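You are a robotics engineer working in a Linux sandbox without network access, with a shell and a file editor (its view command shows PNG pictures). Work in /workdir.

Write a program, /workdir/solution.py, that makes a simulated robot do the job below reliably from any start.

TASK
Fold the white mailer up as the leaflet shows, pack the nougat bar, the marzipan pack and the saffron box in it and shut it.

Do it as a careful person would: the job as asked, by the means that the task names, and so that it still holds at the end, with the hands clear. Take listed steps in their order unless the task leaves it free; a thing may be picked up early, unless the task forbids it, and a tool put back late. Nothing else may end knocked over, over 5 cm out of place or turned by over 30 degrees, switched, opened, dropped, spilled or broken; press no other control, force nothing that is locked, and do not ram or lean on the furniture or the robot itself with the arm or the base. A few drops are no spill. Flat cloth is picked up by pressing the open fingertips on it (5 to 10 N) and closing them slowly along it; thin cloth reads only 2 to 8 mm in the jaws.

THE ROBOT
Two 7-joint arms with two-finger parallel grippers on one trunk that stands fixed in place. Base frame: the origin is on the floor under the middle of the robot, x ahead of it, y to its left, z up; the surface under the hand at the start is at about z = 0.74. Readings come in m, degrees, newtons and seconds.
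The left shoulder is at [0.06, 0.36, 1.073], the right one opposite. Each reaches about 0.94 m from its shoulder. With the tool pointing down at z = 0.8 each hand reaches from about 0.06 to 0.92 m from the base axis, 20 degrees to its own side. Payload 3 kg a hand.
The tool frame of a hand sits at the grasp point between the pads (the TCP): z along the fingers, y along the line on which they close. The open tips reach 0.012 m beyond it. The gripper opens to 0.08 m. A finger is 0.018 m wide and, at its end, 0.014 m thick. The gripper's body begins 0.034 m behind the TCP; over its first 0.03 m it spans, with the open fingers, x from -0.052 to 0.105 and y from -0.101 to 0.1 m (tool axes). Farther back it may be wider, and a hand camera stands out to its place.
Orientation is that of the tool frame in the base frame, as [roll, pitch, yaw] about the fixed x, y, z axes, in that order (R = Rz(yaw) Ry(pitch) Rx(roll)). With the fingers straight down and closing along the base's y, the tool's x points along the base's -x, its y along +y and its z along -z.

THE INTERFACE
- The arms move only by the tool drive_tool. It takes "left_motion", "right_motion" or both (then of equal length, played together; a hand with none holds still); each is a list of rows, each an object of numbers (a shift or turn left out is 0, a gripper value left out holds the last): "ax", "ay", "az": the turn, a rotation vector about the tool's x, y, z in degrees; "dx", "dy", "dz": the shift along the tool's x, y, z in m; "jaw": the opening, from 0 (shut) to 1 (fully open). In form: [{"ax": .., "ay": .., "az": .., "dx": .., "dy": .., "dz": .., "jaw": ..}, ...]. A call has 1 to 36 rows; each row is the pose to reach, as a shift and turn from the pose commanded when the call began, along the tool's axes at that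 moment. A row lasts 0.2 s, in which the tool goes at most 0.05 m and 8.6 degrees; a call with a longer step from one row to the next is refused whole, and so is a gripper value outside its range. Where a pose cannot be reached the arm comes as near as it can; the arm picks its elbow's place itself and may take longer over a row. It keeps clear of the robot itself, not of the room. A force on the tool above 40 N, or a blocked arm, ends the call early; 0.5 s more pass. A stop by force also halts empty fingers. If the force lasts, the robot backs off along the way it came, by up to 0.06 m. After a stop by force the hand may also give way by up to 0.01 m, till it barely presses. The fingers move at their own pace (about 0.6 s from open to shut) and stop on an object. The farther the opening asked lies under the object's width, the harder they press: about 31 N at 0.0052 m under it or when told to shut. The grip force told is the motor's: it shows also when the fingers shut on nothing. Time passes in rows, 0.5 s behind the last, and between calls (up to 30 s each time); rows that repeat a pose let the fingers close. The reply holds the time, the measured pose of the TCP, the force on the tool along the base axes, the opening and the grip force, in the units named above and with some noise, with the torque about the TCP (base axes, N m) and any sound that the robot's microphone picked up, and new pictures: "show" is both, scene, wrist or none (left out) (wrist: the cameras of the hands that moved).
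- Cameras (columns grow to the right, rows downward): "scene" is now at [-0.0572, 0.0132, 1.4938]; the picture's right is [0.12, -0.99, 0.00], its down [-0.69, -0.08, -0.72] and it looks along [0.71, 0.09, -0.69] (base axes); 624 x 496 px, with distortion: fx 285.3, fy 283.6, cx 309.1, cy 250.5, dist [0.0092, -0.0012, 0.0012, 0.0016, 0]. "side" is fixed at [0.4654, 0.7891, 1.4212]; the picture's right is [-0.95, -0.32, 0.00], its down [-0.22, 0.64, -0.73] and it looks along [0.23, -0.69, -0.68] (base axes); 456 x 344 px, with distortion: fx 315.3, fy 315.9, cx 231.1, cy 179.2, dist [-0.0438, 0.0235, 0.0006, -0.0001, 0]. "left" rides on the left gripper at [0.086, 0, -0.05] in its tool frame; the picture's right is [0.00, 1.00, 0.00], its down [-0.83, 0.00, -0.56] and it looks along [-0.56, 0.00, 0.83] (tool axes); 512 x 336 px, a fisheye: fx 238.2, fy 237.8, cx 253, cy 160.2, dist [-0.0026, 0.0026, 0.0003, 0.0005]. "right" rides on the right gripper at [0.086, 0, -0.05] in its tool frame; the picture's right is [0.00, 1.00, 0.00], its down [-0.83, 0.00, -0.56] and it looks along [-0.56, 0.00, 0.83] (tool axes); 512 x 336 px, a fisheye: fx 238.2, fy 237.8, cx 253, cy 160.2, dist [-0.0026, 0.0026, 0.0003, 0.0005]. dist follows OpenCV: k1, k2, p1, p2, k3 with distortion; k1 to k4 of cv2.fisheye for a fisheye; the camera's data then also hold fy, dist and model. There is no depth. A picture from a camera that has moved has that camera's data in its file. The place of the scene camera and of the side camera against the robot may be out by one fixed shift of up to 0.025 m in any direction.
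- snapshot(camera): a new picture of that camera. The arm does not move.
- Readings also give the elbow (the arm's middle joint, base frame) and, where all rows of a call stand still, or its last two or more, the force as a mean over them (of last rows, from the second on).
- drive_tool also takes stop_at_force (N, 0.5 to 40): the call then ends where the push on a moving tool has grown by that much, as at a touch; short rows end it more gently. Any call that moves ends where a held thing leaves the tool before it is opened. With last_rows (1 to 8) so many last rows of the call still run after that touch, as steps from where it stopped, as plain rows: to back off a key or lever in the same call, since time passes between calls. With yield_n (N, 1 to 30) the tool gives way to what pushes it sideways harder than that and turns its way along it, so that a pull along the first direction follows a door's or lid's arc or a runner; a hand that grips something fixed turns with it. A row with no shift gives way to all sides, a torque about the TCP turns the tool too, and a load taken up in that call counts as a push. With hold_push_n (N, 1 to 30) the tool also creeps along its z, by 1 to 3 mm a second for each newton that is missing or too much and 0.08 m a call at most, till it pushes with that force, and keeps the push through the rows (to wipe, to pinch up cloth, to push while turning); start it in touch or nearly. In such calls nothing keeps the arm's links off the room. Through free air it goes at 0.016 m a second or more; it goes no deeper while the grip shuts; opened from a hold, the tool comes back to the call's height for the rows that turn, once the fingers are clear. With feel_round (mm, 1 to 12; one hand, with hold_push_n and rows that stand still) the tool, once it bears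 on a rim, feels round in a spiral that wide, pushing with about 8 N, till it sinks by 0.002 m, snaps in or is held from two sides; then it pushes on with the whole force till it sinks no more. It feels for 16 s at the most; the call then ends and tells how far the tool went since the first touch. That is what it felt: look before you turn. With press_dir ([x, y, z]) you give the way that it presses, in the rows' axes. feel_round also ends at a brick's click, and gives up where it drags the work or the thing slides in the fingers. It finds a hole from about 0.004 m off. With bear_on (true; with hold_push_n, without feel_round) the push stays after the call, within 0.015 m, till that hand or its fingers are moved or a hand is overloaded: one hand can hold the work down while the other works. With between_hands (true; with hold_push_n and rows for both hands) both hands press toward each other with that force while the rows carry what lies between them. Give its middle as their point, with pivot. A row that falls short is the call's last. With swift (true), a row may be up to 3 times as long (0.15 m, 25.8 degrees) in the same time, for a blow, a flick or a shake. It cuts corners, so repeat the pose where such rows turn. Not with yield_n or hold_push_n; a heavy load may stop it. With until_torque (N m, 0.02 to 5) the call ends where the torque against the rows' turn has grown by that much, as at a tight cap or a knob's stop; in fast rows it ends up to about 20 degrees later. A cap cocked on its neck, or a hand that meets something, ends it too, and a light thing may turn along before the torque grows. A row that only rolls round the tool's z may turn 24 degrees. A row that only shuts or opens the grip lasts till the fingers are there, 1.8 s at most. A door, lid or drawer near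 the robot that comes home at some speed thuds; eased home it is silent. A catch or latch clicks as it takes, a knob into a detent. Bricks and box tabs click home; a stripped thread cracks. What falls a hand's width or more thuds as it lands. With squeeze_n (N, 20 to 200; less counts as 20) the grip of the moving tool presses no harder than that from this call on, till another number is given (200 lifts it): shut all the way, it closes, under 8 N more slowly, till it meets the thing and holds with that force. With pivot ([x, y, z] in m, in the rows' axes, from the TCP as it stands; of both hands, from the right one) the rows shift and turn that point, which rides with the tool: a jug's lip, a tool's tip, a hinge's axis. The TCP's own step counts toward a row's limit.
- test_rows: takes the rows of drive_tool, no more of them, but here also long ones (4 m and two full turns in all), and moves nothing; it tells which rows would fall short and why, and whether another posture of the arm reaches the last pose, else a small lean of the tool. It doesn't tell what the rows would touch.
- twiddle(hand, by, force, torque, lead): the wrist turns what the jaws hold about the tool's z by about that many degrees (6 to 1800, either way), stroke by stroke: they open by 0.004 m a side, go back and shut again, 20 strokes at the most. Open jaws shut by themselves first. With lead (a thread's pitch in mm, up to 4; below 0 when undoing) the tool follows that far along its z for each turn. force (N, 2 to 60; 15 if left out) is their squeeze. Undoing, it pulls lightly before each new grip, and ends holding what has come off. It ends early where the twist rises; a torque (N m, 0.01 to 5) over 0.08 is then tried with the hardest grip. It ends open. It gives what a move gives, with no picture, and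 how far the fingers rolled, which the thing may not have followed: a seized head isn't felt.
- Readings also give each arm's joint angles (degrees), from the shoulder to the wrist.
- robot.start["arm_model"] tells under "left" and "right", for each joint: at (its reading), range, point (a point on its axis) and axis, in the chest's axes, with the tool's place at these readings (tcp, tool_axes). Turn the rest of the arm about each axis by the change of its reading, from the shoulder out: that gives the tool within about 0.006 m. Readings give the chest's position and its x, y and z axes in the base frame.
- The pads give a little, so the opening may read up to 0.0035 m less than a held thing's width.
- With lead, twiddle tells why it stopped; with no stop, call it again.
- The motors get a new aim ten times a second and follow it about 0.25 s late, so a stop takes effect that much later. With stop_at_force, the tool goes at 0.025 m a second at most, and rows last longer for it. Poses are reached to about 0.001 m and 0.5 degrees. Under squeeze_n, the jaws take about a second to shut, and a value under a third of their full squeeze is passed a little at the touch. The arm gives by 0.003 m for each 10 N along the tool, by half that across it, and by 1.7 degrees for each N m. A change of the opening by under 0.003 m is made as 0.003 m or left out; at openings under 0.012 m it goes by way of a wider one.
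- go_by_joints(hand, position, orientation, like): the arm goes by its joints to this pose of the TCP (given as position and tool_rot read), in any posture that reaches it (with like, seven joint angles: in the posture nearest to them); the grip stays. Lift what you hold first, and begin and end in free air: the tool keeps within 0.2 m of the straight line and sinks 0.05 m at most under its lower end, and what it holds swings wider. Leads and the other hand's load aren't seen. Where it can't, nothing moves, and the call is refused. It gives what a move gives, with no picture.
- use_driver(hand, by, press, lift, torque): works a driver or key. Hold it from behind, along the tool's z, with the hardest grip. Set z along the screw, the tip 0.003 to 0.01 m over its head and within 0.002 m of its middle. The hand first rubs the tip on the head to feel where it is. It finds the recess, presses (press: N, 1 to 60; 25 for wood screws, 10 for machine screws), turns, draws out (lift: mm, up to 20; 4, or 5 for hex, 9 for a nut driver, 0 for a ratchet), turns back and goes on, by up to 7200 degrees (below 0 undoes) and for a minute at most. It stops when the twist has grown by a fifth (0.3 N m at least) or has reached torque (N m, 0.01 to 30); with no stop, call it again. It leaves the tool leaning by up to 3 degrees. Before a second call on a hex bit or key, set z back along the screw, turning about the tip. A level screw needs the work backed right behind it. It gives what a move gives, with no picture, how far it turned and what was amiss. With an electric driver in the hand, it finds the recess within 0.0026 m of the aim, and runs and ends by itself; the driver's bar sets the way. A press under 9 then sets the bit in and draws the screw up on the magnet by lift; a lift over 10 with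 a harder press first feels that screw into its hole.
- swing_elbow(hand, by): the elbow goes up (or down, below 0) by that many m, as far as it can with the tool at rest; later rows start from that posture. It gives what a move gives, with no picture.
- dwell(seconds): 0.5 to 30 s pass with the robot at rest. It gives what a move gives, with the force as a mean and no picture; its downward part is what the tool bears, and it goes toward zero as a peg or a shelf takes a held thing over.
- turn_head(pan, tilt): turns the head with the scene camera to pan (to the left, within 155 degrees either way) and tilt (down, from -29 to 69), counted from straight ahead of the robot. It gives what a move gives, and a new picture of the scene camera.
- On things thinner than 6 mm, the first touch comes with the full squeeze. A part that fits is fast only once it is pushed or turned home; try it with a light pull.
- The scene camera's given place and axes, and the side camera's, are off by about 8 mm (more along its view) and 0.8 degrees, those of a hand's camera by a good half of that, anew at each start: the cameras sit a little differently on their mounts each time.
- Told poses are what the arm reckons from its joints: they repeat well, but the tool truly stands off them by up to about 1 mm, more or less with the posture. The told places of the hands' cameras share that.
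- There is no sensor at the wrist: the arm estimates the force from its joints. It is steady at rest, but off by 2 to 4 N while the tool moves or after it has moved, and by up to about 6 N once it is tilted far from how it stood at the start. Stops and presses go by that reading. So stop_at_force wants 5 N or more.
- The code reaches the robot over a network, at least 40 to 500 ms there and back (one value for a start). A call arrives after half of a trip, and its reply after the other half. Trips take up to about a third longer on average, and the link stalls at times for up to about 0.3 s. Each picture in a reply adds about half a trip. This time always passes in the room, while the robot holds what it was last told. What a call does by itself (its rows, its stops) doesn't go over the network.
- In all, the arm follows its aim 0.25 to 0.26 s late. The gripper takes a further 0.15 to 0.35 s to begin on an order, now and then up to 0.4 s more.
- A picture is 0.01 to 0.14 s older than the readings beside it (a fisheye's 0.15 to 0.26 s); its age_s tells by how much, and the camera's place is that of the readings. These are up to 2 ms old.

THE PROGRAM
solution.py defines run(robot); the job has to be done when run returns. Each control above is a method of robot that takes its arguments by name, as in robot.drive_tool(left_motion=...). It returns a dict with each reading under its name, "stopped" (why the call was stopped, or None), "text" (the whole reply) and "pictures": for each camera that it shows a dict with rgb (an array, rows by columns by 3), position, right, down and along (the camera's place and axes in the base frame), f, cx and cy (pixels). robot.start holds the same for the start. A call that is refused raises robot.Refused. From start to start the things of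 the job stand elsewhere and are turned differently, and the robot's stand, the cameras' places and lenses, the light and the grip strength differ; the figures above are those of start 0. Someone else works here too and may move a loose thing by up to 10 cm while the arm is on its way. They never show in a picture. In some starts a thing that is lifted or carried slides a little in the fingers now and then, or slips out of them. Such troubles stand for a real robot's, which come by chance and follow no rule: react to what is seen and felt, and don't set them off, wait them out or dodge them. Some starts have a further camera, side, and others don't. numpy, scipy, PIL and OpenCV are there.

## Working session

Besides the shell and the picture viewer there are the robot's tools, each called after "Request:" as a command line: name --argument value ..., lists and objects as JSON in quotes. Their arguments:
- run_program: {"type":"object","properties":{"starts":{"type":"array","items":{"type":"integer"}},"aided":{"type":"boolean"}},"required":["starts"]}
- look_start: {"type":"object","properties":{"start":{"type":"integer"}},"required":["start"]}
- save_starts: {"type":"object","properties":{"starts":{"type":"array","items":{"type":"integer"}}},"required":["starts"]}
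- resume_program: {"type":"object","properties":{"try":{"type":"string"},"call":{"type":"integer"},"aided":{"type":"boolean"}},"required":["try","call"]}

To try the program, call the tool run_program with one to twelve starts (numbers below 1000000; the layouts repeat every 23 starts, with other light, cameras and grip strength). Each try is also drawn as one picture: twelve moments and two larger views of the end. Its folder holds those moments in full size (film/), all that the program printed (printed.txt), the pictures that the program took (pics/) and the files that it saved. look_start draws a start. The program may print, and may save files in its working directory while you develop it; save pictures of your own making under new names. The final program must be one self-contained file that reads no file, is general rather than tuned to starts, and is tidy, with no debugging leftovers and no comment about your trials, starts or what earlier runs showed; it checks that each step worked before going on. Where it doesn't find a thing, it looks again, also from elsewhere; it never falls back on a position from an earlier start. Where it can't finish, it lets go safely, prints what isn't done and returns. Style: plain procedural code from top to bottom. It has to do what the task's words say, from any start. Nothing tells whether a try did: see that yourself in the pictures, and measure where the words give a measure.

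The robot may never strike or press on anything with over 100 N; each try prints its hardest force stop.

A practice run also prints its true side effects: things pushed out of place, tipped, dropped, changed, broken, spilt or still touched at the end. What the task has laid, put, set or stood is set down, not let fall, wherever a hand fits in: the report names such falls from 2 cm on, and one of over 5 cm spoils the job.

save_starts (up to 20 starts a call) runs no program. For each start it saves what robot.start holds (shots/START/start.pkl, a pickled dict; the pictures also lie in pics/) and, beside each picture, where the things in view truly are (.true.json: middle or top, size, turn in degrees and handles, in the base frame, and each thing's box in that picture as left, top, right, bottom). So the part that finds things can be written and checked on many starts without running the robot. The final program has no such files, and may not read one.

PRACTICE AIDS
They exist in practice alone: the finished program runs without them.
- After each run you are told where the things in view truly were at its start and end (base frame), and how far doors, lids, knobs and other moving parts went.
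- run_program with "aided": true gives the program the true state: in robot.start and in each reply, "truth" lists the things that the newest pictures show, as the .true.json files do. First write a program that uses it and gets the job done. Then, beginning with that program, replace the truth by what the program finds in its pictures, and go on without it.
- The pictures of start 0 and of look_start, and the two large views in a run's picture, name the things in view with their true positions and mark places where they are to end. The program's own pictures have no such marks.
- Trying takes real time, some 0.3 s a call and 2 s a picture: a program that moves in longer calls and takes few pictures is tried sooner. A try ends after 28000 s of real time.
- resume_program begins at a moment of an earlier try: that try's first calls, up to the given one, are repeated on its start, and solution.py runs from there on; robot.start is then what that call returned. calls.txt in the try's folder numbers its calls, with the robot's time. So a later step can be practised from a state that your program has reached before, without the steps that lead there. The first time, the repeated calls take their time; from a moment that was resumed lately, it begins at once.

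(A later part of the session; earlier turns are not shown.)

```bash
cd /workdir && cat fin && cat mkdry && cat dq && wc -l lib.py see.py plan.py steps.py close.py job.py && cat lib.py
```

```text
#!/usr/bin/env python3
# fin : build the final solution.py and list unused names
import ast,collections,builtins
s=''.join(open('/workdir/'+f).read() for f in('lib.py','see.py','plan.py','steps.py','close.py','job.py'))
t=ast.parse(s); open('/workdir/solution.py','w').write(s)
loads=collections.Counter(n.id for n in ast.walk(t) if isinstance(n,ast.Name) and isinstance(n.ctx,ast.Load))
top=set()
for n in t.body:
    if isinstance(n,(ast.FunctionDef,ast.ClassDef)): top.add(n.name)
    elif isinstance(n,(ast.Import,ast.ImportFrom)): top|={a.asname or a.name for a in n.names}
    else: top|={m.id for m in ast.walk(n) if isinstance(m,ast.Name) and isinstance(m.ctx,ast.Store)}
print('unused top',[n for n in top if not loads[n] and n!='run'])
for f in t.body:
    if isinstance(f,ast.FunctionDef):
        st={m.id for m in ast.walk(f) if isinstance(m,ast.Name) and isinstance(m.ctx,ast.Store)}|{a.arg for a in ast.walk(f) if isinstance(a,ast.arg)}|{g.name for g in ast.walk(f) if isinstance(g,ast.FunctionDef) and g is not f}|{h.name for h in ast.walk(f) if isinstance(h,ast.ExceptHandler) and h.name}
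        ld={m.id for m in ast.walk(f) if isinstance(m,ast.Name) and isinstance(m.ctx,ast.Load)}
        if st-ld-{'_'}: print(f.name,'unused',st-ld-{'_'})
        if ld-st-top-set(dir(builtins)): print(f.name,'undefined',ld-st-top-set(dir(builtins)))
print(len(s.splitlines()),'lines, longest',max(map(len,s.splitlines())))
#!/usr/bin/env python3
# mkdry "seeds expr of own" [last]
import sys,pickle,zlib,ast,numpy as np
s=''.join(open('/workdir/'+f).read() for f in('lib.py','see.py','plan.py','steps.py','close.py','job.py')).replace('TABLE = 740.0','TABLE = 770.0')
B=[]
for k in range(23):
    M=pickle.load(open('/workdir/maps/%d.pkl'%k,'rb')); st=pickle.load(open('/workdir/shots/%d/start.pkl'%k,'rb'))
    B.append(dict(top=M['to_edge']>0,tall=M['to_tall']<0,**{h:tuple(list(map(float,st[h+n])) for n in('_position','_tool_rot','_joint angles')) for h in('left','right')}))
s+='\nBASE=%r\nSEEDS=lambda own:%s\nLAST=%r\n'%(zlib.compress(pickle.dumps(B),9),sys.argv[1],(sys.argv[2:]+[''])[0])+open('/workdir/dry_src.py').read()
ast.parse(s); open('/workdir/solution.py','w').write(s); print(len(s))
#!/usr/bin/env python3
# dq RUN : terse dry-run report
import sys,glob,re
n=bad=0
for f in sorted(glob.glob('/workdir/runs/%s*/dry.txt'%sys.argv[1])):
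    for b in open(f).read().split('SEED ')[1:]:
        L=b.strip().split('\n'); n+=1; bad+='ok' not in L[-1][:8]
        odd=[l for l in L[1:-1] if 'plan' not in l[:8]]
        if not odd and 'ok' in L[-1][:8]: continue
        sq=lambda s:re.sub(r' +',' ',s).replace('[ ','[').strip()
        print(sq(L[0]),'|',*[sq(l) for l in L if 'plan' in l[:8]][-1:]); seen=set()
        for l in odd:
            w=l.split()[1]
            if w not in seen: seen.add(w); print('   ',sq(re.sub(r'row \d+ \(|hand :| at its end | degrees\)|short by|the arm (is|would)','',l))[:120])
        print('   ',sq(L[-1]).replace('a hand does not reach its place','')[:150])
print(bad,'of',n,'failed')
  325 lib.py
  267 see.py
  123 plan.py
  487 steps.py
  402 close.py
   35 job.py
 1639 total
"""Fold the mailer, pack the three goods and shut it. Lengths are in mm, angles in degrees."""
import re
from itertools import product

import numpy as np
import cv2
from scipy import ndimage
from scipy.spatial.transform import Rotation

TABLE = 740.0
TIP = 12.0
X, Y, Z = np.eye(3)
CELL = 5.0
GRID = np.stack(np.broadcast_arrays(*np.mgrid[150:1150:CELL, -750:900:CELL], TABLE), -1)
TRAY = (-0.3, -0.21)
S = {}


class Trouble(Exception):
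    """A step did not go as planned."""


# ---------------------------------------------------------------- geometry

def sin(a):
    return np.sin(np.radians(a))


def cos(a):
    return np.cos(np.radians(a))


def shift(x, y=0.0, z=0.0):
    T = np.eye(4)
    T[:3, 3] = x if np.ndim(x) else (x, y, z)
    return T


def turn(axis, angle, about=(0, 0, 0)):
    x, y, z = axis
    K = np.array([[0, -z, y], [z, 0, -x], [-y, x, 0]], float)
    T = np.eye(4)
    T[:3, :3] += sin(angle) * K + (1 - cos(angle)) * K @ K
    T[:3, 3] = about - T[:3, :3] @ about
    return T


def unit(vectors):
    return vectors / np.linalg.norm(vectors, axis=-1, keepdims=True)


def inv(T):
    return np.linalg.inv(T)


def apply(T, points):
    return np.asarray(points, float) @ T[:3, :3].T + T[:3, 3]


def rotvec(T):
    return Rotation.from_matrix(T[:3, :3]).as_rotvec(degrees=True)


def from_rotvec(vector, place=(0, 0, 0)):
    T = shift(np.array(place, float))
    T[:3, :3] = Rotation.from_rotvec(vector, degrees=True).as_matrix()
    return T


def between(A, B, t):
    D = inv(A) @ B
    return A @ from_rotvec(rotvec(D) * t, D[:3, 3] * t)


def heading(T):
    return np.degrees(np.arctan2(T[1, 0], T[0, 0]))


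def level(place, yaw):
    """A frame that lies on the table."""
    return shift(place[0], place[1], TABLE) @ turn(Z, yaw)


def apart(A, B):
    """The greatest distance between the corners of the box's floor at two places."""
    return np.linalg.norm(apply(A - B, [(u, v, 0) for u in (-98, 98) for v in (-56, 56)]), axis=1).max()


def above(pose, height):
    return shift(0, 0, height) @ pose


def tool(place, camera, lean=0.0, toward=0.0, contact=(0, 0, 0)):
    """Pose of the fingertips, pointing down.

    camera is the azimuth of the camera's side; the hand leans toward another azimuth.
    contact is the point of the fingers (tool axes, from the tips) that comes to place.
    """
    lean_axis = (-sin(toward), cos(toward), 0)
    return (shift(np.array(place, float)) @ turn(lean_axis, lean) @ turn(Z, camera) @ turn(X, 180)
            @ shift(-np.array(contact, float)))


def mirrored(side, pose):
    """A pose that is meant for the box's right side, for that side."""
    return np.diag([side, 1, 1, 1]) @ pose @ np.diag([1, side, 1, 1])


# ---------------------------------------------------------------- the blank
# Flat coordinates: x to the right, y toward the lid, z up, origin under the middle of the floor.
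# Each panel: parent, a point of its hinge, the hinge's axis, outline. The floor may rock on its back edge.

CARD = 3.0
PANELS = {
    'floor': (None, (0, 56.5), -X, [(-98.2, -56.5), (98.2, -56.5), (98.2, 56.5), (-98.2, 56.5)]),
    'front': ('floor', (0, -56.5), -X, [(-94.8, -56.5), (-94.8, -123.5), (-10, -123.5), (-7, -116.5), (0, -113.5),
                                        (7, -116.5), (10, -123.5), (94.8, -123.5), (94.8, -56.5)]),
    'back': ('floor', (0, 56.5), X, [(-94.8, 56.5), (94.8, 56.5), (94.8, 123.5), (-94.8, 123.5)]),
    'lid': ('back', (0, 123.5), X, [(-87, 123.5), (87, 123.5), (87, 233), (-87, 233)]),
    'flap': ('lid', (0, 233), X, [(-82.5, 233), (82.5, 233), (82.5, 276), (80, 285), (73.5, 291.5), (64.5, 294),
                                  (-64.5, 294), (-73.5, 291.5), (-80, 285), (-82.5, 276)]),
}
for side in (-1, 1):
    for name, parent, hinge, outline in (
            ('front ear', 'front', 94.8, [(94.8, -59.5), (94.8, -121), (123, -120), (147, -106), (147, -59.5)]),
            ('back ear', 'back', 94.8, [(94.8, 59.5), (147, 59.5), (147, 106), (123, 120), (94.8, 121)]),
            ('outer', 'floor', 98.2, [(98.2, -58), (165.3, -58), (165.3, 58), (98.2, 58)]),
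            ('top', ('outer', side), 165.3, [(165.3, -54), (172, -54), (172, 54), (165.3, 54)]),
            ('inner', ('top', side), 172, [(172, -54), (236, -51), (236, 51), (172, 54)]),
            ('wing', 'lid', 87, [(87, 125), (100, 127), (115, 136), (130, 150), (145, 172), (145, 206), (87, 226)])):
        PANELS[name, side] = (parent, (side * hinge, 0), -side * Y, [(side * x, y) for x, y in outline][::side])
FLAT = dict.fromkeys(PANELS, 0.0)


def crease(name, angle):
    """The motion of a panel that folds by angle, in flat coordinates."""
    _, hinge, axis, _ = PANELS[name]
    return turn(axis, angle, (hinge[0], hinge[1], CARD / 2))


def panel_frames(box, angles):
    frames = {}
    for name, (parent, *_) in PANELS.items():
        frames[name] = frames.get(parent, box) @ crease(name, angles.get(name, 0))
    return frames


# ---------------------------------------------------------------- moving

ROWS = 36
HANDS = {-1: 'left', 1: 'right'}
SHOULDERS = {'left': np.array([60, 360, 1073.0]), 'right': np.array([60, -360, 1073.0])}


def measured(hand):
    reply = S['reply']
    T = shift(np.array(reply[hand + '_position']) * 1000)
    T[:3, :3] = Rotation.from_euler('xyz', reply[hand + '_tool_rot'], degrees=True).as_matrix()
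    return T @ shift(0, 0, TIP)


def opening(hand):
    return S['reply'][hand + '_grip_width'] * 1000


def row(start, goal, jaw):
    D = shift(0, 0, TIP) @ inv(start) @ goal @ shift(0, 0, -TIP)
    values = dict(zip(('dx', 'dy', 'dz', 'ax', 'ay', 'az'), map(float, np.r_[D[:3, 3] / 1000, rotvec(D)])))
    if jaw is not None:
        values['jaw'] = float(np.clip(jaw / 80, 0, 1))
    return values


def in_steps(paths, step, twist):
    """The hands' paths from where they are, cut into equally many short steps."""
    poses = {hand: [S[hand]] for hand in paths}
    for k in range(max(map(len, paths.values()))):
        ends = {hand: (poses[hand][-1], path[min(k, len(path) - 1)]) for hand, path in paths.items()}
        size = max(max(np.linalg.norm(B[:3, 3] - A[:3, 3]) / step, np.linalg.norm(rotvec(inv(A) @ B)) / twist)
                   for A, B in ends.values())
        count = max(int(size + 0.999), 1)
        for hand, (A, B) in ends.items():
            poses[hand] += [between(A, B, (i + 1) / count) for i in range(count)]
    return {hand: poses[hand][1:] for hand in paths}


def move(paths, jaw=None, step=40.0, twist=8.0, watch=False, **options):
    """Take the fingertips of one or both hands through their poses.

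    True if it ended early: at a touch (with stop_at_force) or at the loss of the held thing (with watch).
    """
    paths = {hand: path if isinstance(path, list) else [path] for hand, path in paths.items()}
    goals = {hand: path[-1][:3, 3] for hand, path in paths.items()}
    misses = 0
    while all(paths.values()) and misses < 4:
        paths = in_steps(paths, step, twist)
        rows = {hand + '_motion': [row(S[hand], T, (jaw or {}).get(hand)) for T in paths[hand][:ROWS]] for hand in paths}
        reply = S['reply'] = S['robot'].drive_tool(**rows, **options)
        stop, short = reply['stopped'] or '', re.search(r'out of reach.*?row (\d+)', reply['text'])
        lost = 'left the tool' in stop
        S['clicks'] += reply['text'].count('click')
        for hand in HANDS.values():
            if hand + ' hand' in stop or (hand in paths and (stop or short)):
                S[hand] = measured(hand)
            elif hand in paths:
                S[hand] = paths[hand][:ROWS][-1]
        done, count = ROWS, min(map(len, paths.values()))
        if lost and not watch:
            done = int(re.search(r'row (\d+)', stop)[1]) - 1
        elif lost or stop and 'stop_at_force' in options:
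            return True
        elif stop:
            raise Trouble(stop)
        elif short and int(short[1]) < count:  # the call ended there: go on to a later pose
            misses += 1
            done = min(int(short[1]) + 3 * misses, count - 1)
        paths = {hand: path[done:] for hand, path in paths.items()}
    if any(np.linalg.norm(S[hand][:3, 3] - goal) > 12 for hand, goal in goals.items()):
        raise Trouble('a hand does not reach its place')
    return False


def work(paths, **options):
    """Like move, with the poses in the box's frame."""
    return move({hand: list(S['box'] @ np.reshape(path, (-1, 4, 4))) for hand, path in paths.items()}, **options)


def local(hand):
    """The pose that the hand was sent to, in the box's frame."""
    return inv(S['box']) @ S[hand]


def grip(hand, width, **options):
    move({hand: [S[hand]] * 2}, jaw={hand: width}, **options)


def holds_card(hand):
    return 1.2 < opening(hand) < 6


def back_off(hand, distance):
    move({hand: S[hand] @ shift(0, 0, -distance)})


def let_go(hand, distance):
    grip(hand, 30)
    back_off(hand, distance)


def way_round(hand, start, end):
    """Poses from start to end, turning the way round that keeps the wrist's roll within its range."""
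    shortest = (heading(end) - heading(start) + 180) % 360 - 180
    turned = turn(Z, shortest, start[:3, 3]) @ start
    ways = []
    for angle in (shortest, shortest - np.copysign(360, shortest)):
        way = [between(turned, end, t) for t in np.linspace(0, 1, 25)]
        way = [turn(Z, angle * (t - 1), T[:3, 3]) @ T for t, T in zip(np.linspace(0, 1, 25), way)]
        rolls = np.unwrap(np.r_[S['reply'][hand + '_joint angles'][6], posture(hand, np.array(way))[4]], period=360)
        ways.append((abs(rolls[-1] + 45) + abs(angle) / 50, way[::8]))
    return min(ways, key=lambda option: option[0])[1]


def swing(goals, height=None, **options):
    """Move through free air; at that height, if given."""
    def raised(pose):
        return pose if height is None else above(pose, max(TABLE + height - pose[2, 3], 0))

    move({hand: way_round(hand, raised(S[hand]), raised(goal)) + [goal] for hand, goal in goals.items()}, **options)
    S.update({hand: measured(hand) for hand in goals})


def travel(hand, goal, like=(0, 15, 0, 120, 0, 55, 0)):
    """Go through free air by the joints, ending in a posture like the given one; by default with the elbow up."""
    tcp = goal @ shift(0, 0, -TIP)
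    for _ in range(2):
        try:
            S['reply'] = S['robot'].go_by_joints(
                hand=hand, position=(tcp[:3, 3] / 1000).tolist(), like=list(map(float, like)),
                orientation=Rotation.from_matrix(tcp[:3, :3]).as_euler('xyz', degrees=True).tolist())
        except S['robot'].Refused:
            swing({hand: goal}, goal[2, 3] - TABLE)
        else:
            S[hand] = measured(hand)
            return


def elbow_out(hand):
    joints = np.array(S['reply'][hand + '_joint angles'])
    travel(hand, S[hand], joints + (60 - joints[2]) * np.array([-0.8, 0, 1, 0, -0.8, 0, 0.4]))


def elbows_up():
    """Raise an elbow that has sunk, before it gets in the other arm's way."""
    for hand in HANDS.values():
        height = S['reply'][hand + '_elbow'][2]
        if height < 1.24:
            S['reply'] = S['robot'].swing_elbow(hand=hand, by=1.34 - height)


def park(hand):
    side = 1 if hand == 'right' else -1
    swing({hand: tool((520, -side * max(400 - side * S['box'][1, 3], 330), TABLE + 280), 180)}, 220)


def bear_on(hand, force):
    """Press straight down from just above, softly at first, and keep pressing until the hand next moves."""
    for push in (force / 2, force):
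        move({hand: [S[hand]] * 8}, hold_push_n=push, bear_on=True, press_dir=(-S[hand][2, :3]).tolist())
        S[hand] = measured(hand)


def lift_off(hand, height):
    move({hand: above(S[hand], height)})
    S[hand] = measured(hand)


def legs(a, b, step):
    a, b = np.array(a, float), np.array(b, float)
    count = int(np.abs(b - a).max() // step) + 1
    return [a + (b - a) * (i + 1) / count for i in range(count)]


def route(stages, step):
    """Values that lead from each stage to the next in small steps."""
    return [values for a, b in zip(stages, stages[1:]) for values in legs(a, b, step)]
```

```bash
cd /workdir && cat plan.py && cat job.py
```

```text
# ---------------------------------------------------------------- room to work

def distance_map(blocked):
    """Distance from each cell to the blocked ones; below 0 inside them."""
    return CELL * (ndimage.distance_transform_edt(~blocked) - ndimage.distance_transform_edt(blocked))


def largest(mask):
    labels, _ = ndimage.label(ndimage.binary_opening(mask, iterations=2))
    return labels == np.bincount(labels[labels > 0], minlength=2)[1:].argmax() + 1


def map_table(views):
    """Sort the table into free wood, the low tray, and everything else, which counts as tall."""
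    i, j = np.moveaxis(np.clip(apply(inv(S['box']), GRID)[..., :2] + 300, 0, 599).astype(int), -1, 0)
    blank = ndimage.binary_dilation(PANEL_MAP[i, j] >= 0, iterations=3)
    votes = colour_seen(views, GRID, (0, 0), 0.11)
    sure = largest((votes > 0.7 * colour_seen(views, GRID, (0, 0), np.inf)) | blank)
    rows, columns = [np.flatnonzero(count > 0.35 * count.max()) for count in (sure.sum(1), sure.sum(0))]
    wood = (votes > 0) & largest((votes > 0) | blank)
    top = np.zeros_like(wood)
    top[rows[0]:, columns[0]:columns[-1] + 1] = True
    green = top & ~wood & (colour_seen(views, GRID, TRAY, 0.07) > 0)
    tray = np.zeros(wood.shape, np.uint8)
    patch = np.argwhere(largest(ndimage.binary_closing(green, iterations=3)))
    if len(patch):
        cv2.fillConvexPoly(tray, cv2.boxPoints(cv2.minAreaRect(patch[:, ::-1])).round().astype(np.int32), 1)
    other = top & ~wood & ~blank & ~ndimage.binary_dilation(tray, iterations=3)
    tall = ndimage.binary_opening(other, iterations=3)
    S['to_tall'], S['to_any'], S['to_edge'] = distance_map(tall), distance_map(tall | (tray > 0)), distance_map(~top)
    S['to_bare'], S['tray'] = np.minimum(S['to_any'], S['to_edge']), GRID[tray > 0]


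def least(name, places, points):
    """For each place of the box, the least value of a distance map under its points."""
    points = np.unique(np.round(np.reshape(points, (-1, 3))[:, :2] / 8) * 8, axis=0)
    cells = (places[:, :2, :2] @ points.T + places[:, :2, 3:] - GRID[0, 0, :2, None]) / CELL + 0.5
    i, j = [np.clip(cells[:, k].astype(int), 0, GRID.shape[k] - 1) for k in (0, 1)]
    return S[name][i, j].min(1, initial=999)


def lack(value, wanted, scale):
    return (np.maximum(wanted - value, 0) / scale) ** 2


def posture(hand, poses):
    """With the elbow up: points along the arm, the wrist's distance from the shoulder, and its three joints."""
    shoulder, axis = SHOULDERS[hand], poses[..., :3, 2]
    hub = poses[..., :3, 3] - 222 * axis
    wrist = hub
    for _ in range(4):
        span = np.linalg.norm(wrist - shoulder, axis=-1, keepdims=True)
        line = (wrist - shoulder) / span
        across = unit(np.cross(Z, line))
        droop = np.degrees(np.arccos(np.clip((span ** 2 + 392.8 ** 2 - 326.6 ** 2) / (2 * span * 392.8), -1, 1))) + 12.1
        forearm = cos(droop) * line + sin(droop) * np.cross(across, line)
        hinge = unit(np.cross(forearm, axis))
        wrist = hub - 88 * np.cross(axis, hinge)
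    twist = np.arctan2((np.cross(across, hinge) * forearm).sum(-1), (across * hinge).sum(-1))
    roll = np.arctan2((poses[..., :3, 0] * hinge).sum(-1), (poses[..., :3, 1] * hinge).sum(-1))
    bend = np.arccos((forearm * axis).sum(-1))
    roll = np.degrees(roll) * -np.sign(shoulder[1])
    points = np.stack([wrist, hub, hub + 100 * axis] + [wrist - back * forearm for back in (70, 140, 210)], -2)
    return points, span[..., 0], np.degrees(twist), np.degrees(bend), (roll + 225) % 360 - 225


def strain(hand, poses):
    """0 for poses that the arm reaches at ease; about 1 where it gets tight."""
    points, span, twist, bend, roll = posture(hand, poses)
    wrist = points[..., 0, :]
    far_shoulder = np.linalg.norm(wrist - SHOULDERS[hand] * (1, -1, 1), axis=-1)
    return (lack(-span, -670, 35) + lack(-span, -700, 3) + lack(span, 350, 30) + lack(-np.abs(twist), -95, 20) + lack(bend, 25, 10)
            + lack(-bend, -150, 15) + lack(-np.abs(roll + 45), -145, 20) + lack(wrist[..., 0], 250, 30)
            + lack(far_shoulder, 320, 30))


def arm_gaps(places, scene):
    """For each place of the box, how near the arms come to each other."""
    left, right = [posture(hand, places[:, None] @ np.array(scene[hand]))[0] for hand in HANDS.values()]
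    return np.linalg.norm(left[:, :, None, :, None] - right[:, None, :, None], axis=-1).min((1, 2, 3, 4))


HAND_POINTS = np.array([(0, y, 0) for y in (-40, 0, 40)] + [(105, 0, -46), (105, 0, -85)]
                       + [(x, y, z) for x in (-31, 31) for y in (-100, -50, 0, 50, 100) for z in (-46, -112)]
                       + [(60 * cos(a), 60 * sin(a), z) for a in range(0, 360, 45) for z in (-170, -260)])


def shape(angles, pose=np.eye(4)):
    chosen = np.arange(len(EDGE_PANEL))
    return on_edges(stacked_frames(pose, angles), chosen, np.full(len(chosen), CARD / 2))


def trouble_at(places, scenes, card, resting, proven=None):
    """How bad each place of the box is for the card's points and the hands' poses; resting points need the table.

    A scene holds poses that the hands take at the same time. Only the strain beyond that at a proven place counts.
    """
    points = np.vstack([card] + [apply(T, HAND_POINTS) for scene in scenes for poses in scene.values() for T in poses])
    low = least('to_any', places, points[points[:, 2] < 34])
    high = np.min([least('to_tall', places, points[(points[:, 2] > z) & (points[:, 2] < z + 100)]) + 0.2 * max(z, 0)
                   for z in (-10, 90, 190)], axis=0)
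    cost = (lack(low, 25, 15) + lack(low, 10, 3) + lack(high, 40, 20) + lack(high, 15, 4)
            + lack(least('to_edge', places, [(u, v, 0) for u, v in resting]), 20, 8))
    for scene in scenes:
        for hand, poses in scene.items():
            borne = 0 if proven is None else strain(hand, proven @ np.array(poses))
            cost += np.maximum(strain(hand, places[:, None] @ np.array(poses)) - borne, 0).max(1)
        if len(scene) == 2:
            gaps = arm_gaps(places, scene)
            cost += lack(gaps, 175, 20) + lack(gaps, 150, 4)
    return cost


def best_place(liked, yaws, *needs, reach=180):
    """The place nearest to the liked one (x, y, yaw) that meets the needs."""
    steps = np.arange(-reach, reach + 1, 12)
    changes = np.array([(x, y, yaw - liked[2]) for x in steps for y in steps for yaw in yaws])
    places = np.array([level((0, 0), yaw) for yaw in yaws] * len(steps) ** 2)
    places[:, :2, 3] = changes[:, :2] + liked[:2]
    proven = level(liked, liked[2]) if len(yaws) > 1 else None
    cost = np.concatenate([trouble_at(part, *needs, proven) for part in np.array_split(places, len(yaws))])
    return places[np.argmin(cost + ((changes / (90, 120, 30)) ** 2).sum(1))]


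# ---------------------------------------------------------------- the job

STEPS = [(survey, 'finding the mailer'), (take_blank, 'raising the front wall'), (fold_front, 'folding the front wall'),
         (fold_back, 'folding the back wall'), (fold_left_ears, 'folding the left ears'),
         (close_left_side, 'rolling in the left wall'), (fold_right_ears, 'folding the right ears'),
         (close_right_side, 'rolling in the right wall'), (pack_goods, 'packing the goods'),
         (fold_wings, 'folding the wings'), (crush_flap, 'folding the flap'), (shut_lid, 'shutting the lid')]


def let_go_safely(hand):
    S[hand] = measured(hand)
    if S['reply'][hand + '_finger_force'] > 8 and opening(hand) > 30:
        set_down(hand)
    elif S[hand][2, 3] < TABLE + 200:
        grip(hand, max(opening(hand), 30))
        back_off(hand, 100)


def run(robot):
    S.update(robot=robot, reply=robot.start, wood={}, clicks=0)
    S.update({hand: measured(hand) for hand in HANDS.values()})
    for k, (step, _) in enumerate(STEPS):
        try:
            step()
        except (Trouble, robot.Refused) as trouble:
            print('Stopped: %s. Not done: %s.' % (trouble, ', '.join(words for _, words in STEPS[k:])))
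            for hand in HANDS.values():
                try:
                    let_go_safely(hand)
                except (Trouble, robot.Refused) as trouble:
                    print('The %s hand could not be drawn clear: %s.' % (hand, trouble))
            return
    print('The mailer is folded, packed and shut.')
```

```bash
cd /workdir && sed -n 1,330p steps.py
```

```text
# ---------------------------------------------------------------- surveying

def survey():
    """Find the flat blank from three sides with each hand, which also calibrates their cameras, and map the table."""
    for aside in (0, 90, -90):
        S.update(mounts={}, angles=dict(FLAT), to_bare=np.ones(GRID.shape[:2]))
        views = []
        for x, y, camera, lean in ((500, 0, 180, 0), (600, 40, 100, 15), (650, -20, 15, 0)):
            swing({'left': tool((x, aside + 360 + y, TABLE + 290), camera, lean, camera),
                   'right': tool((x, aside - 100 - y, TABLE + 290), -camera, lean, -camera)}, jaw={'left': 0, 'right': 0})
            views += [picture('left'), picture('right')]
        if find_flat_blank(views) > 1.1 and fit_mailer(views, calibrate=True) > 0.8:
            S['box'], S['angles'] = level(S['box'][:2, 3], heading(S['box'])), dict(FLAT)
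            map_table(views + [picture(hand, S['robot'].start['pictures'][hand]) for hand in HANDS.values()])
            return
    raise Trouble('the flat mailer was not found')


def locate(*hands, ranges=None):
    """Look at the box from where the hands are; failing that, with the first of them from above."""
    if look(*hands, ranges=ranges):
        return
    hand = hands[0]
    start = S[hand]
    for u, v in ((0, 0), (60, -60), (-60, -60)):
        swing({hand: tool(apply(S['box'], (u, v, 260)) + 70 * start[:3, 0] * (1, 1, 0), heading(start))}, 260)
        if look(hand, ranges=ranges):
            return swing({hand: start}, 260)
    raise Trouble('the mailer is not where it should be')


def take_hold(hand, hold):
    """Grasp a wall; hold is the hand's pose while the box stands level."""
    for _ in range(3):
        rocked = crease('floor', S['angles']['floor']) @ hold
        swing({hand: S['box'] @ rocked @ shift(0, 0, -60)}, 125, jaw={hand: 34})
        if not work({hand: rocked}, stop_at_force=12):
            grip(hand, 0, squeeze_n=200)
            if 1.2 < opening(hand) < 12:
                return
        let_go(hand, 100)
        locate(hand, ranges={'floor': (0, 27)})
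    raise Trouble('a wall could not be grasped')


def slide(hand, goal):
    """Slide the box by the wall that the hand holds, round what stands in the way."""
    S['place'] = goal
    for _ in range(5):
        hold, start = local(hand), S['box']
        if apart(start, goal) < 25:
            return
        angle = (heading(goal) - heading(start) + 120) % 360 - 120
        count = int(max(abs(angle) / 15, np.linalg.norm(goal[:2, 3] - start[:2, 3]) / 60)) + 1
        way = []
        for t in np.arange(1, count) / count:
            yaw = heading(start) + t * angle
            way.append(best_place((*(start[:2, 3] * (1 - t) + goal[:2, 3] * t), yaw), [yaw], [{hand: [hold]}],
                                  shape(S['angles']), [(0, 0)], reach=96))
        move({hand: [above(place, 2) @ hold for place in [start] + way + [goal]] + [goal @ hold]}, step=25, twist=6, watch=True)
        reached = S[hand] @ inv(hold)
        S['box'] = level(reached[:2, 3], heading(reached))
        if opening(hand) < 1.2:
            let_go(hand, 100)
            locate(hand, ranges={'floor': (0, 27), 'front': (40, 92)})
            take_hold(hand, crease('front', S['angles']['front'] - 90) @ hold)
            work({hand: hold}, step=5)
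            S['angles'].update(floor=0, front=89)
    raise Trouble('the mailer could not be moved')


# ---------------------------------------------------------------- the front wall

def pinch(u, skew=0, camera=0, v=-98.5):
    """A hand that pinches the front wall from its free edge, in flat coordinates."""
    return shift(u, v, CARD / 2) @ turn(Z, skew) @ tool((0, 0, 0), camera, 90, -90)


def front_hold(grasp, angle=90, roll=0, lift=0):
    """The hand on the raised front wall; the box may be rolled onto a side crease."""
    return shift(0, 0, lift) @ turn(Y, roll, (np.sign(roll) * 98.2, 0, 0)) @ crease('front', angle) @ grasp


def front_grasp():
    """Where the right hand has the upright front wall now."""
    return inv(front_hold(np.eye(4))) @ local('right')


def at_edge(side, u, v, z, lean=2.9, width=60, depth=0):
    """The pad of the outer finger is at the blank's front edge."""
    return tool((u, v, z), 90 - 90 * side, lean, -90, (0, side * width / 2, -depth))


def on_lid(u, lean, toward, v=170):
    """Shut fingers on the lid. A hand that leans far has its camera on top."""
    return tool((u, v, 3), toward + 180 * (lean > 20), lean, toward)


def plan_scoop():
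    """How far to push the blank back first, which hand takes its edge and where, and how the other holds the lid."""
    pushes = np.arange(0, 121, 30)
    places = np.array([S['box'] @ shift(0, push) for push in pushes])
    to_push = (pushes > 0) * (1 + trouble_at(places, [], shape({}), [(0, 0)])) + pushes / 100
    options = []
    for side, u, lean, toward in product(HANDS, (-70, -40, 40, 70), (18, 35), (0, 25, 50, 90)):
        holder = on_lid(np.clip(u, -40, 40), lean, 90 + side * toward)
        holding = {HANDS[-side]: [holder]}
        scooping = {HANDS[side]: [at_edge(side, u, -150, 0), at_edge(side, u, -135, 9.5, 30, 80), at_edge(side, u, -78, 104),
                                  at_edge(side, u, -51, 138, 38, 0, 20), front_hold(pinch(u, 0, 90 - 90 * side), 55)]}
        gaps = arm_gaps(places, holding | scooping)
        costs = (trouble_at(places, [holding, scooping], np.zeros((1, 3)), [(u, -135), (u, 170)])
                 + lack(gaps, 190, 50) + lack(gaps, 110, 4) + to_push)
        options.append((costs.min() + (side < 0) + (abs(u) + lean) / 300, pushes[costs.argmin()], side, u, holder))
    return min(options, key=lambda option: option[0])[1:]


def push_blank(side, distance):
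    """Push the flat blank toward its lid, with the finger's pad beside the notch."""
    hand = HANDS[side]
    work({hand: [at_edge(side, 17, -131, 60), at_edge(side, 17, -131, 8)]})
    work({hand: at_edge(side, 17, -131, 1.3)}, step=4)
    work({hand: at_edge(side, 17, distance - 123.5, 1.3)}, step=6)
    work({hand: at_edge(side, 17, distance - 130, 1.3)}, step=4)
    work({hand: at_edge(side, 17, distance - 133, 120)})
    S['box'] = S['box'] @ shift(0, distance)


def scoop(side, u, holder):
    """With the lid held down, lift the front edge by the pad, then go under it and pinch it."""
    def edge(*values):
        return at_edge(side, u, *values)

    def arc(angle, push=7.5):
        radius = 180 - push - 2 * (angle / 37) ** 2
        return edge(56.5 - radius * cos(angle), radius * sin(angle))

    hand, other = HANDS[side], HANDS[-side]
    if arm_gaps(S['box'][None], {hand: [arc(38)], other: [holder]})[0] < 230:
        elbow_out(other)
    work({hand: edge(-133, 10), other: above(holder, 37)})
    work({hand: [edge(-133, -0.3), edge(-121.5, -0.3)], other: above(holder, 9)}, step=3.5)
    bear_on(other, 16)
    work({hand: [edge(-121.5, -2.5), edge(-116, -2.5)]}, step=1.5)
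    work({hand: [arc(angle) for angle in np.r_[np.arange(-0.3, 10, 0.7), np.arange(11, 39, 1.3)]]})
    work({hand: [arc(38, -12), edge(-150, 90)]})
    work({hand: edge(-135, 40, 30, 80)}, jaw={hand: 80})
    work({hand: edge(-135, 9.5, 30, 80)}, step=10)
    work({hand: edge(-106, 9.5, 30, 80)}, stop_at_force=6)
    work({hand: edge(-51, 138, 38, 0, 20)}, step=8)
    grip(hand, 0, squeeze_n=40)
    lift_off(other, 110)
    park(other)
    travel(other, S[other])
    return holds_card(hand)


def take_blank():
    """Pick up the front wall, and by it bring the blank to where there is room."""
    for _ in range(6):
        push, side, u, holder = plan_scoop()
        hand, other, expected = HANDS[side], HANDS[-side], S['box']
        swing({other: expected @ above(holder, 170), hand: expected @ at_edge(side, u, -133, 130)}, jaw={other: 0, hand: 60})
        if not look(hand, other):
            survey()
        elif np.linalg.norm(S['box'][:2, 3] - expected[:2, 3]) > 15:
            continue
        elif push:
            push_blank(side, push)
        elif scoop(side, u, holder):
            grasp = pinch(u, 0, 90 - 90 * side)
            work({hand: [front_hold(grasp, 60, lift=15)] + [front_hold(grasp, angle, lift=-1) for angle in range(60, 91, 5)]},
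                 step=6)
            S['angles'].update(floor=3, front=86, back=10)
            slide(hand, first_place())
            return let_go(hand, 90)
        else:
            lift_off(hand, 60)
    raise Trouble('the front wall could not be picked up')


def on_front(v, z):
    """The lower edge of the outer finger's pad."""
    return tool((40, v, z), 0, contact=(0, 17, 0))


def fold_front():
    """Press the front wall far over, so that it springs back to upright, and pinch it near its right end."""
    S['angles'].update(floor=8, front=50, back=9)
    over_front = tool((60, -90, 130), 0)
    swing({'left': S['box'] @ above(LID_HOLD, 150), 'right': S['box'] @ over_front}, jaw={'left': 0, 'right': 46})
    locate('right', 'left', ranges={'front': (35, 70)})
    work({'left': above(LID_HOLD, 37)})
    work({'left': above(LID_HOLD, 9)}, step=10)
    bear_on('left', 24)
    way = [on_front(v, z) for v, z in ((-72, 60), (-39, 56), (-12, 55))]
    for height in (22, 19, 16, 14):
        edge = apply(panel_frames(np.eye(4), S['angles'])['front'], (0, -123.5, 0))[1]
        work({'right': [on_front(edge - 15, 100), on_front(edge - 15, 62)]}, step=15)
        work({'right': way}, jaw={'right': 34}, step=8)
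        if work({'right': [on_front(-3, height)] * 3}, step=2, stop_at_force=35):
            bear_on('left', 24)
        deepest = measured('right')
        work({'right': way[::-1] + [on_front(-72, 95)]}, step=8)
        work({'right': over_front})
        S['angles'].update({'floor': 5, 'front': 86, 'back': 5, ('front ear', -1): -15, ('front ear', 1): -15})
        locate('right')
        _, v, z = apply(inv(S['box']) @ deepest, (0, 17, 0))
        if np.degrees(np.arctan2(z - CARD / 2, -56.5 - v)) > 151.3:
            break
    else:
        raise Trouble('the front wall does not fold')
    S['angles'].update(floor=5, front=89)
    take_hold('right', front_hold(CORNER[1], 89))
    lift_off('left', 110)
    work({'right': front_hold(CORNER[1], lift=-1)}, step=5)
    S['angles'].update(floor=0, front=89, back=4)


LID_HOLD = on_lid(30, 18, 90, 195)
CORNER = {1: pinch(68, 15), -1: pinch(-62, -22, 180, -100)}


# ---------------------------------------------------------------- the back wall

def under_wing(out, z):
    return tool((-105 - 0.707 * out, 191.5 + 0.707 * out, z), -135, 30, 135, (0, 40, 0))


def left_wing_hold(pitch, back, lid):
    return (turn(X, pitch, (0, -56.5, 1.5)) @ crease('back', back) @ crease('lid', lid) @ shift(-105, 193, 1.5)
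            @ tool((0, 0, 0), -135, 90, 135))


BACK_FOLD = [(22, 18, 3), (0, 60, -10), (0, 105, -55), (0, 135, -88), (0, 70, -43)]
OPEN_BACK = {'front': 90, 'back': 52, 'lid': -38}


def first_place():
    scenes = [{'right': [on_front(-3, 22)], 'left': [LID_HOLD]},
              {'right': [front_hold(CORNER[1])], 'left': [under_wing(55, 11)] + [left_wing_hold(*stage) for stage in BACK_FOLD]}]
    return best_place((570, 80, -20), range(-60, 41, 10), scenes, shape({'front': 90}), [(0, -40), (40, 0), (20, 170)])


def fold_back():
    """Pinch the lid's left wing and fold the back wall over with it."""
    if apart(S['box'], S['place']) > 50:
        park('left')
        slide('right', S['place'])
    for _ in range(3):
        swing({'left': S['box'] @ under_wing(55, 110)}, jaw={'left': 80})
        look('left', 'right')
        grasp = front_grasp()
        work({'left': under_wing(55, 25), 'right': front_hold(grasp, 85, roll=10)})
        work({'left': [under_wing(55, 11), under_wing(22, 11)]}, step=6)
        work({'right': front_hold(grasp, 85)}, twist=4)
        work({'left': left_wing_hold(*BACK_FOLD[0])}, step=10, twist=4)
        grip('left', 0, squeeze_n=40)
        if holds_card('left'):
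            work({'left': [left_wing_hold(*stage) for stage in route(BACK_FOLD, 5)]}, step=15, twist=5)
        folded = holds_card('left')
        let_go('left', 130)
        work({'right': front_hold(grasp)})
        if folded:
            return S['angles'].update(OPEN_BACK)
    raise Trouble('the back wall could not be folded by the wing')


# ---------------------------------------------------------------- the left side

def left_pad(out, v, z, camera, lean=0):
    """The inner face of the open outer finger; camera is 0 outward and 90 toward the front."""
    return tool((-out, v, z), 180 + camera, lean, 180, (0, 40, 0))


def left_tips(out, v, z=34, lean=0, camera=0):
    return tool((-out, v, z), 180 + camera, lean, 90)


LEFT_BACK_EAR = [left_pad(*point) for point in (
    (175, 108, 29, 45, 18), (136, 104, 29, 45, 18), (134, 68, 30, 45, 15), (124, 42, 32, 55, 8), (108, 28, 32, 75, 3),
    (92, 26, 32, 90), (70, 33, 32, 90))]
LEFT_FRONT_EAR = [left_tips(*point) for point in (
    (128, -106, 34, 12), (135, -80, 34, 8), (133, -45, 34, 4), (112, -28), (88, -22), (68, -26))]


def second_place():
    scenes = [{'right': [front_hold(CORNER[1])], 'left': LEFT_BACK_EAR[::2] + LEFT_FRONT_EAR[::2]}]
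    return best_place((620, 90, -75), range(-105, -44, 10), scenes, shape(OPEN_BACK), [(-110, -30), (-110, 30), (20, 0)])


def ears_in(hand, side):
    ears = [('front ear', side), ('back ear', side)]
    S['angles'].update(dict.fromkeys(ears, 80))
    locate(hand, ranges=dict.fromkeys(ears, (-24, 90)))
    return min(S['angles'][ear] for ear in ears) > 40


def fold_left_ears():
    slide('right', second_place())
    for _ in range(3):
        swing({'left': S['box'] @ left_pad(185, 108, 150, 45, 18)}, 150, jaw={'left': 80})
        look('left', 'right')
        work({'left': left_pad(175, 108, 45, 45, 18)})
        work({'left': LEFT_BACK_EAR}, step=8, twist=6)
        work({'left': [left_pad(120, 20, 32, 90), left_pad(125, 10, 90, 90)]}, step=12)
        grip('left', 0)
        work({'left': [left_tips(135, -50, 100, 6, 50), left_tips(128, -106, 90, 12)]})
        work({'left': LEFT_FRONT_EAR}, step=8)
        work({'left': [left_tips(70, -18), left_tips(70, -15, 90)]}, step=10)
        work({'left': left_tips(130, 0, 170)})
        if ears_in('left', -1):
            return park('left')
    raise Trouble('the left ears do not stay in')


def prebend_left():
    """Roll the box onto its left wall, which then stays far enough up for a finger to go under it."""
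    slide('right', third_place())
    look('left', 'right')
    work({'right': [front_hold(front_grasp(), roll=-angle) for angle in route([0, 60, 0], 5)]})
    S['angles']['outer', -1] = 20


FLAP_GRASP = shift(45, 268, 1.5) @ tool((0, 0, 0), 170, 90, 80)
FLAP_FOLD = [(89, -14, 3), (89, -50, 10), (89, -105, 58), (89, -112, 108), (89, -55, 55)]


def flap_hold(back, lid, flap=0, grasp=FLAP_GRASP):
    return crease('back', back) @ crease('lid', lid) @ crease('flap', flap) @ grasp
```

```bash
cd /workdir && sed -n 330,490p steps.py
```

```text
    return crease('back', back) @ crease('lid', lid) @ crease('flap', flap) @ grasp


def under_flap(out, below, angles):
    place = apply(panel_frames(np.eye(4), angles)['flap'], (45 + 0.17 * out, 268 + out, 0))
    return tool(place - below * Z, 170, 30, 80, (0, 40, 0))


def under_side(side, angle, lean=20, extra=0):
    return tool((side * (98.2 + 138 * cos(angle) + extra), -5, 1.5 + 138 * sin(angle)), 270, lean, 90 - 90 * side,
                (0, side * 14, -18))


def astride_side(side, z, lean=0, out=95):
    return tool((side * out, -5, z), 270, lean, 90 - 90 * side)


def third_place():
    scenes = [{'right': [front_hold(CORNER[1]), under_side(-1, 17, extra=25), under_side(-1, 55)],
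               'left': [under_flap(65, 20, OPEN_BACK), flap_hold(72, -27)]},
              {'right': [astride_side(-1, 25)], 'left': [flap_hold(*stage) for stage in FLAP_FOLD]},
              {'right': [front_hold(CORNER[1], roll=-angle) for angle in (30, 60)]}]
    return best_place((565, 30, -15), range(-35, 46, 10), scenes, shape(OPEN_BACK), [(-118, 0), (60, 0)])


def take_flap():
    """Pinch the flap, so that the lid steers the back wall. The right hand keeps the box in its place."""
    box = S['box']
    for _ in range(3):
        swing({'left': box @ under_flap(65, -90, OPEN_BACK)}, 220, jaw={'left': 80})
        look('left', 'right', ranges={'lid': (-55, -20)})
        S['box'] = box
        work({'left': [under_flap(65, 20, S['angles']), under_flap(3, 20, S['angles'])]}, step=15)
        work({'left': flap_hold(72, -27)}, step=10, twist=4)
        grip('left', 0, squeeze_n=200)
        if holds_card('left'):
            return S['angles'].update(back=72, lid=-27)
        let_go('left', 70)
    raise Trouble('the flap could not be grasped')


def raise_side(hand, side, start):
    work({hand: [under_side(side, angle) for angle in np.linspace(start, 55, 8)]
          + [under_side(side, angle, 15) for angle in np.linspace(60, 90, 6)]}, step=10)


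def roll_in(hand, side):
    """Sweep the inner wall over the ears with the inner finger, and squeeze and press it until its tabs click."""
    def over(out, z, lean=15):
        return tool((side * out, -5, z), 270, lean, 90 - 90 * side, (0, side * 36, 0))

    S['clicks'] = 0
    work({hand: over(107, 118)}, jaw={hand: 58})
    work({hand: [over(95 + 50 * cos(angle), 71 + 50 * sin(angle)) for angle in range(105, 181, 15)]}, step=10)
    work({hand: [over(54, 50, 8), over(56, 29, 0)]}, step=8)
    work({hand: astride_side(side, 29, out=92)}, jaw={hand: 30}, step=2, squeeze_n=200)
    for width, depth in ((10.5, 14), (10.5, 10), (8.5, 8), (10.5, 5), (8.5, 5), (9.5, 5), (8.5, 5)):
        work({hand: [astride_side(side, 29)] * 3}, jaw={hand: width})
        if opening(hand) > 11.8:
            work({hand: [astride_side(side, 30, 7), astride_side(side, 29)]}, twist=2)
        if opening(hand) < 11.8:
            work({hand: astride_side(side, depth)}, step=1.2, stop_at_force=34)
            if S['clicks']:
                S['angles'].update({(name, side): 90 for name in ('front ear', 'back ear', 'outer', 'top', 'inner')})
                work({hand: astride_side(side, 28)}, jaw={hand: 25})
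                work({hand: astride_side(side, 24)}, step=1.5)
                return grip(hand, 0)
        work({hand: astride_side(side, 29)}, jaw={hand: 24})
    raise Trouble('the tabs of the %s wall did not click in' % HANDS[side])


def leave_side(hand):
    """Let go of a side wall, pressing its tabs fully home on the way."""
    grip(hand, 24)
    bear_on(hand, 22)
    back_off(hand, 110)


def close_left_side():
    """The left hand holds the back wall upright by the flap while the right one rolls the side in."""
    prebend_left()
    take_flap()
    let_go('right', 50)
    swing({'right': S['box'] @ above(under_side(-1, 17, extra=25), 80)}, jaw={'right': 0})
    overhangs = least('to_edge', S['box'][None], [(-195, -5, 0)])[0] < 0
    start = -4 if overhangs else 14
    grasp = inv(flap_hold(72, -27, 0, np.eye(4))) @ local('left')
    work({'right': [under_side(-1, start, extra=25), under_side(-1, start)]}, step=10)
    raise_side('right', -1, start)
    work({'left': [flap_hold(*stage, 0, grasp) for stage in legs((72, -27), (92, -12), 3)]}, step=10)
    roll_in('right', -1)
    S['box'] = S['box'] @ shift(0, -8)  # the hand at the flap pushes the box ahead a little
    S['angles'].update(front=90, back=90, lid=-13)
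    look('right', 'left')
    fold_flap()


def fold_flap():
    grasp = inv(flap_hold(*FLAP_FOLD[0], np.eye(4))) @ local('left')
    work({'left': [flap_hold(*stage, grasp) for stage in route(FLAP_FOLD, 5)]}, step=15, twist=5)
    if not holds_card('left'):
        raise Trouble('the flap slipped from the fingers')
    let_go('left', 70)
    S['angles'].update(lid=-55, flap=52)
    look('left', ranges={'lid': (-80, -20)})
    park('left')


# ---------------------------------------------------------------- the right side

def right_tips(u, v, z=42, lean=10, forward=0):
    return shift(u, v, z) @ turn(X, forward) @ tool((0, 0, 0), 270, lean, 0)


RIGHT_BACK_EAR = [right_tips(*point) for point in (
    (195, 76, 44, 20, 12), (137, 74, 44, 20, 12), (136, 45, 42, 15, 8), (124, 26, 42, 10, 3), (102, 16), (80, 18), (68, 32), (68, 43))]
RIGHT_FRONT_EAR = [right_tips(*point) for point in (
    (135, -95), (140, -60), (134, -40), (122, -25), (102, -16), (80, -18), (68, -32), (68, -43))]


def fourth_place():
    scenes = [{'right': [astride_side(-1, 24), front_hold(CORNER[-1], roll=-10)]},
              {'right': [front_hold(CORNER[-1])],
               'left': RIGHT_BACK_EAR[::3] + RIGHT_FRONT_EAR[::3] + [under_side(1, 21, extra=25), under_side(1, 55), astride_side(1, 24)]}]
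    return best_place((580, 150, 100), range(70, 141, 10), scenes, shape(S['angles']), [(-98, 0), (95, 0)])


def fold_right_ears():
    slide('right', fourth_place())
    leave_side('right')
    locate('right', ranges={'lid': (-80, -20)})
    take_hold('right', front_hold(CORNER[-1], 88))
    slide('right', S['place'])
    travel('left', S['box'] @ right_tips(200, 0, 200, 20), like=(-95, 65, 90, 135, -55, 60, -135))
    grip('left', 0)
    look('left')
    for _ in range(3):
        work({'left': [right_tips(200, 76, 130, 20, 12), RIGHT_BACK_EAR[0]]})
        work({'left': RIGHT_BACK_EAR}, step=8)
        work({'left': [right_tips(68, 15), right_tips(68, 0, 85), right_tips(135, -95, 85)]}, step=15)
        work({'left': RIGHT_FRONT_EAR}, step=8)
        work({'left': [right_tips(68, -15), right_tips(68, -10, 100), right_tips(170, -10, 150)]}, step=15)
        if ears_in('left', 1):
            return
    raise Trouble('the right ears do not stay in')


def close_right_side():
    grasp = front_grasp()
    work({'left': above(under_side(1, 21, extra=25), 80)})
    work({'right': front_hold(grasp, roll=-10)}, twist=3)
    work({'left': [under_side(1, 21, extra=25), under_side(1, 21)]}, step=10)
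    work({'right': front_hold(grasp)}, twist=3)
    raise_side('left', 1, 21)
    roll_in('left', 1)
    let_go('right', 60)
    move({'right': shift(0, -150, 60) @ S['right']})
    park('right')
```

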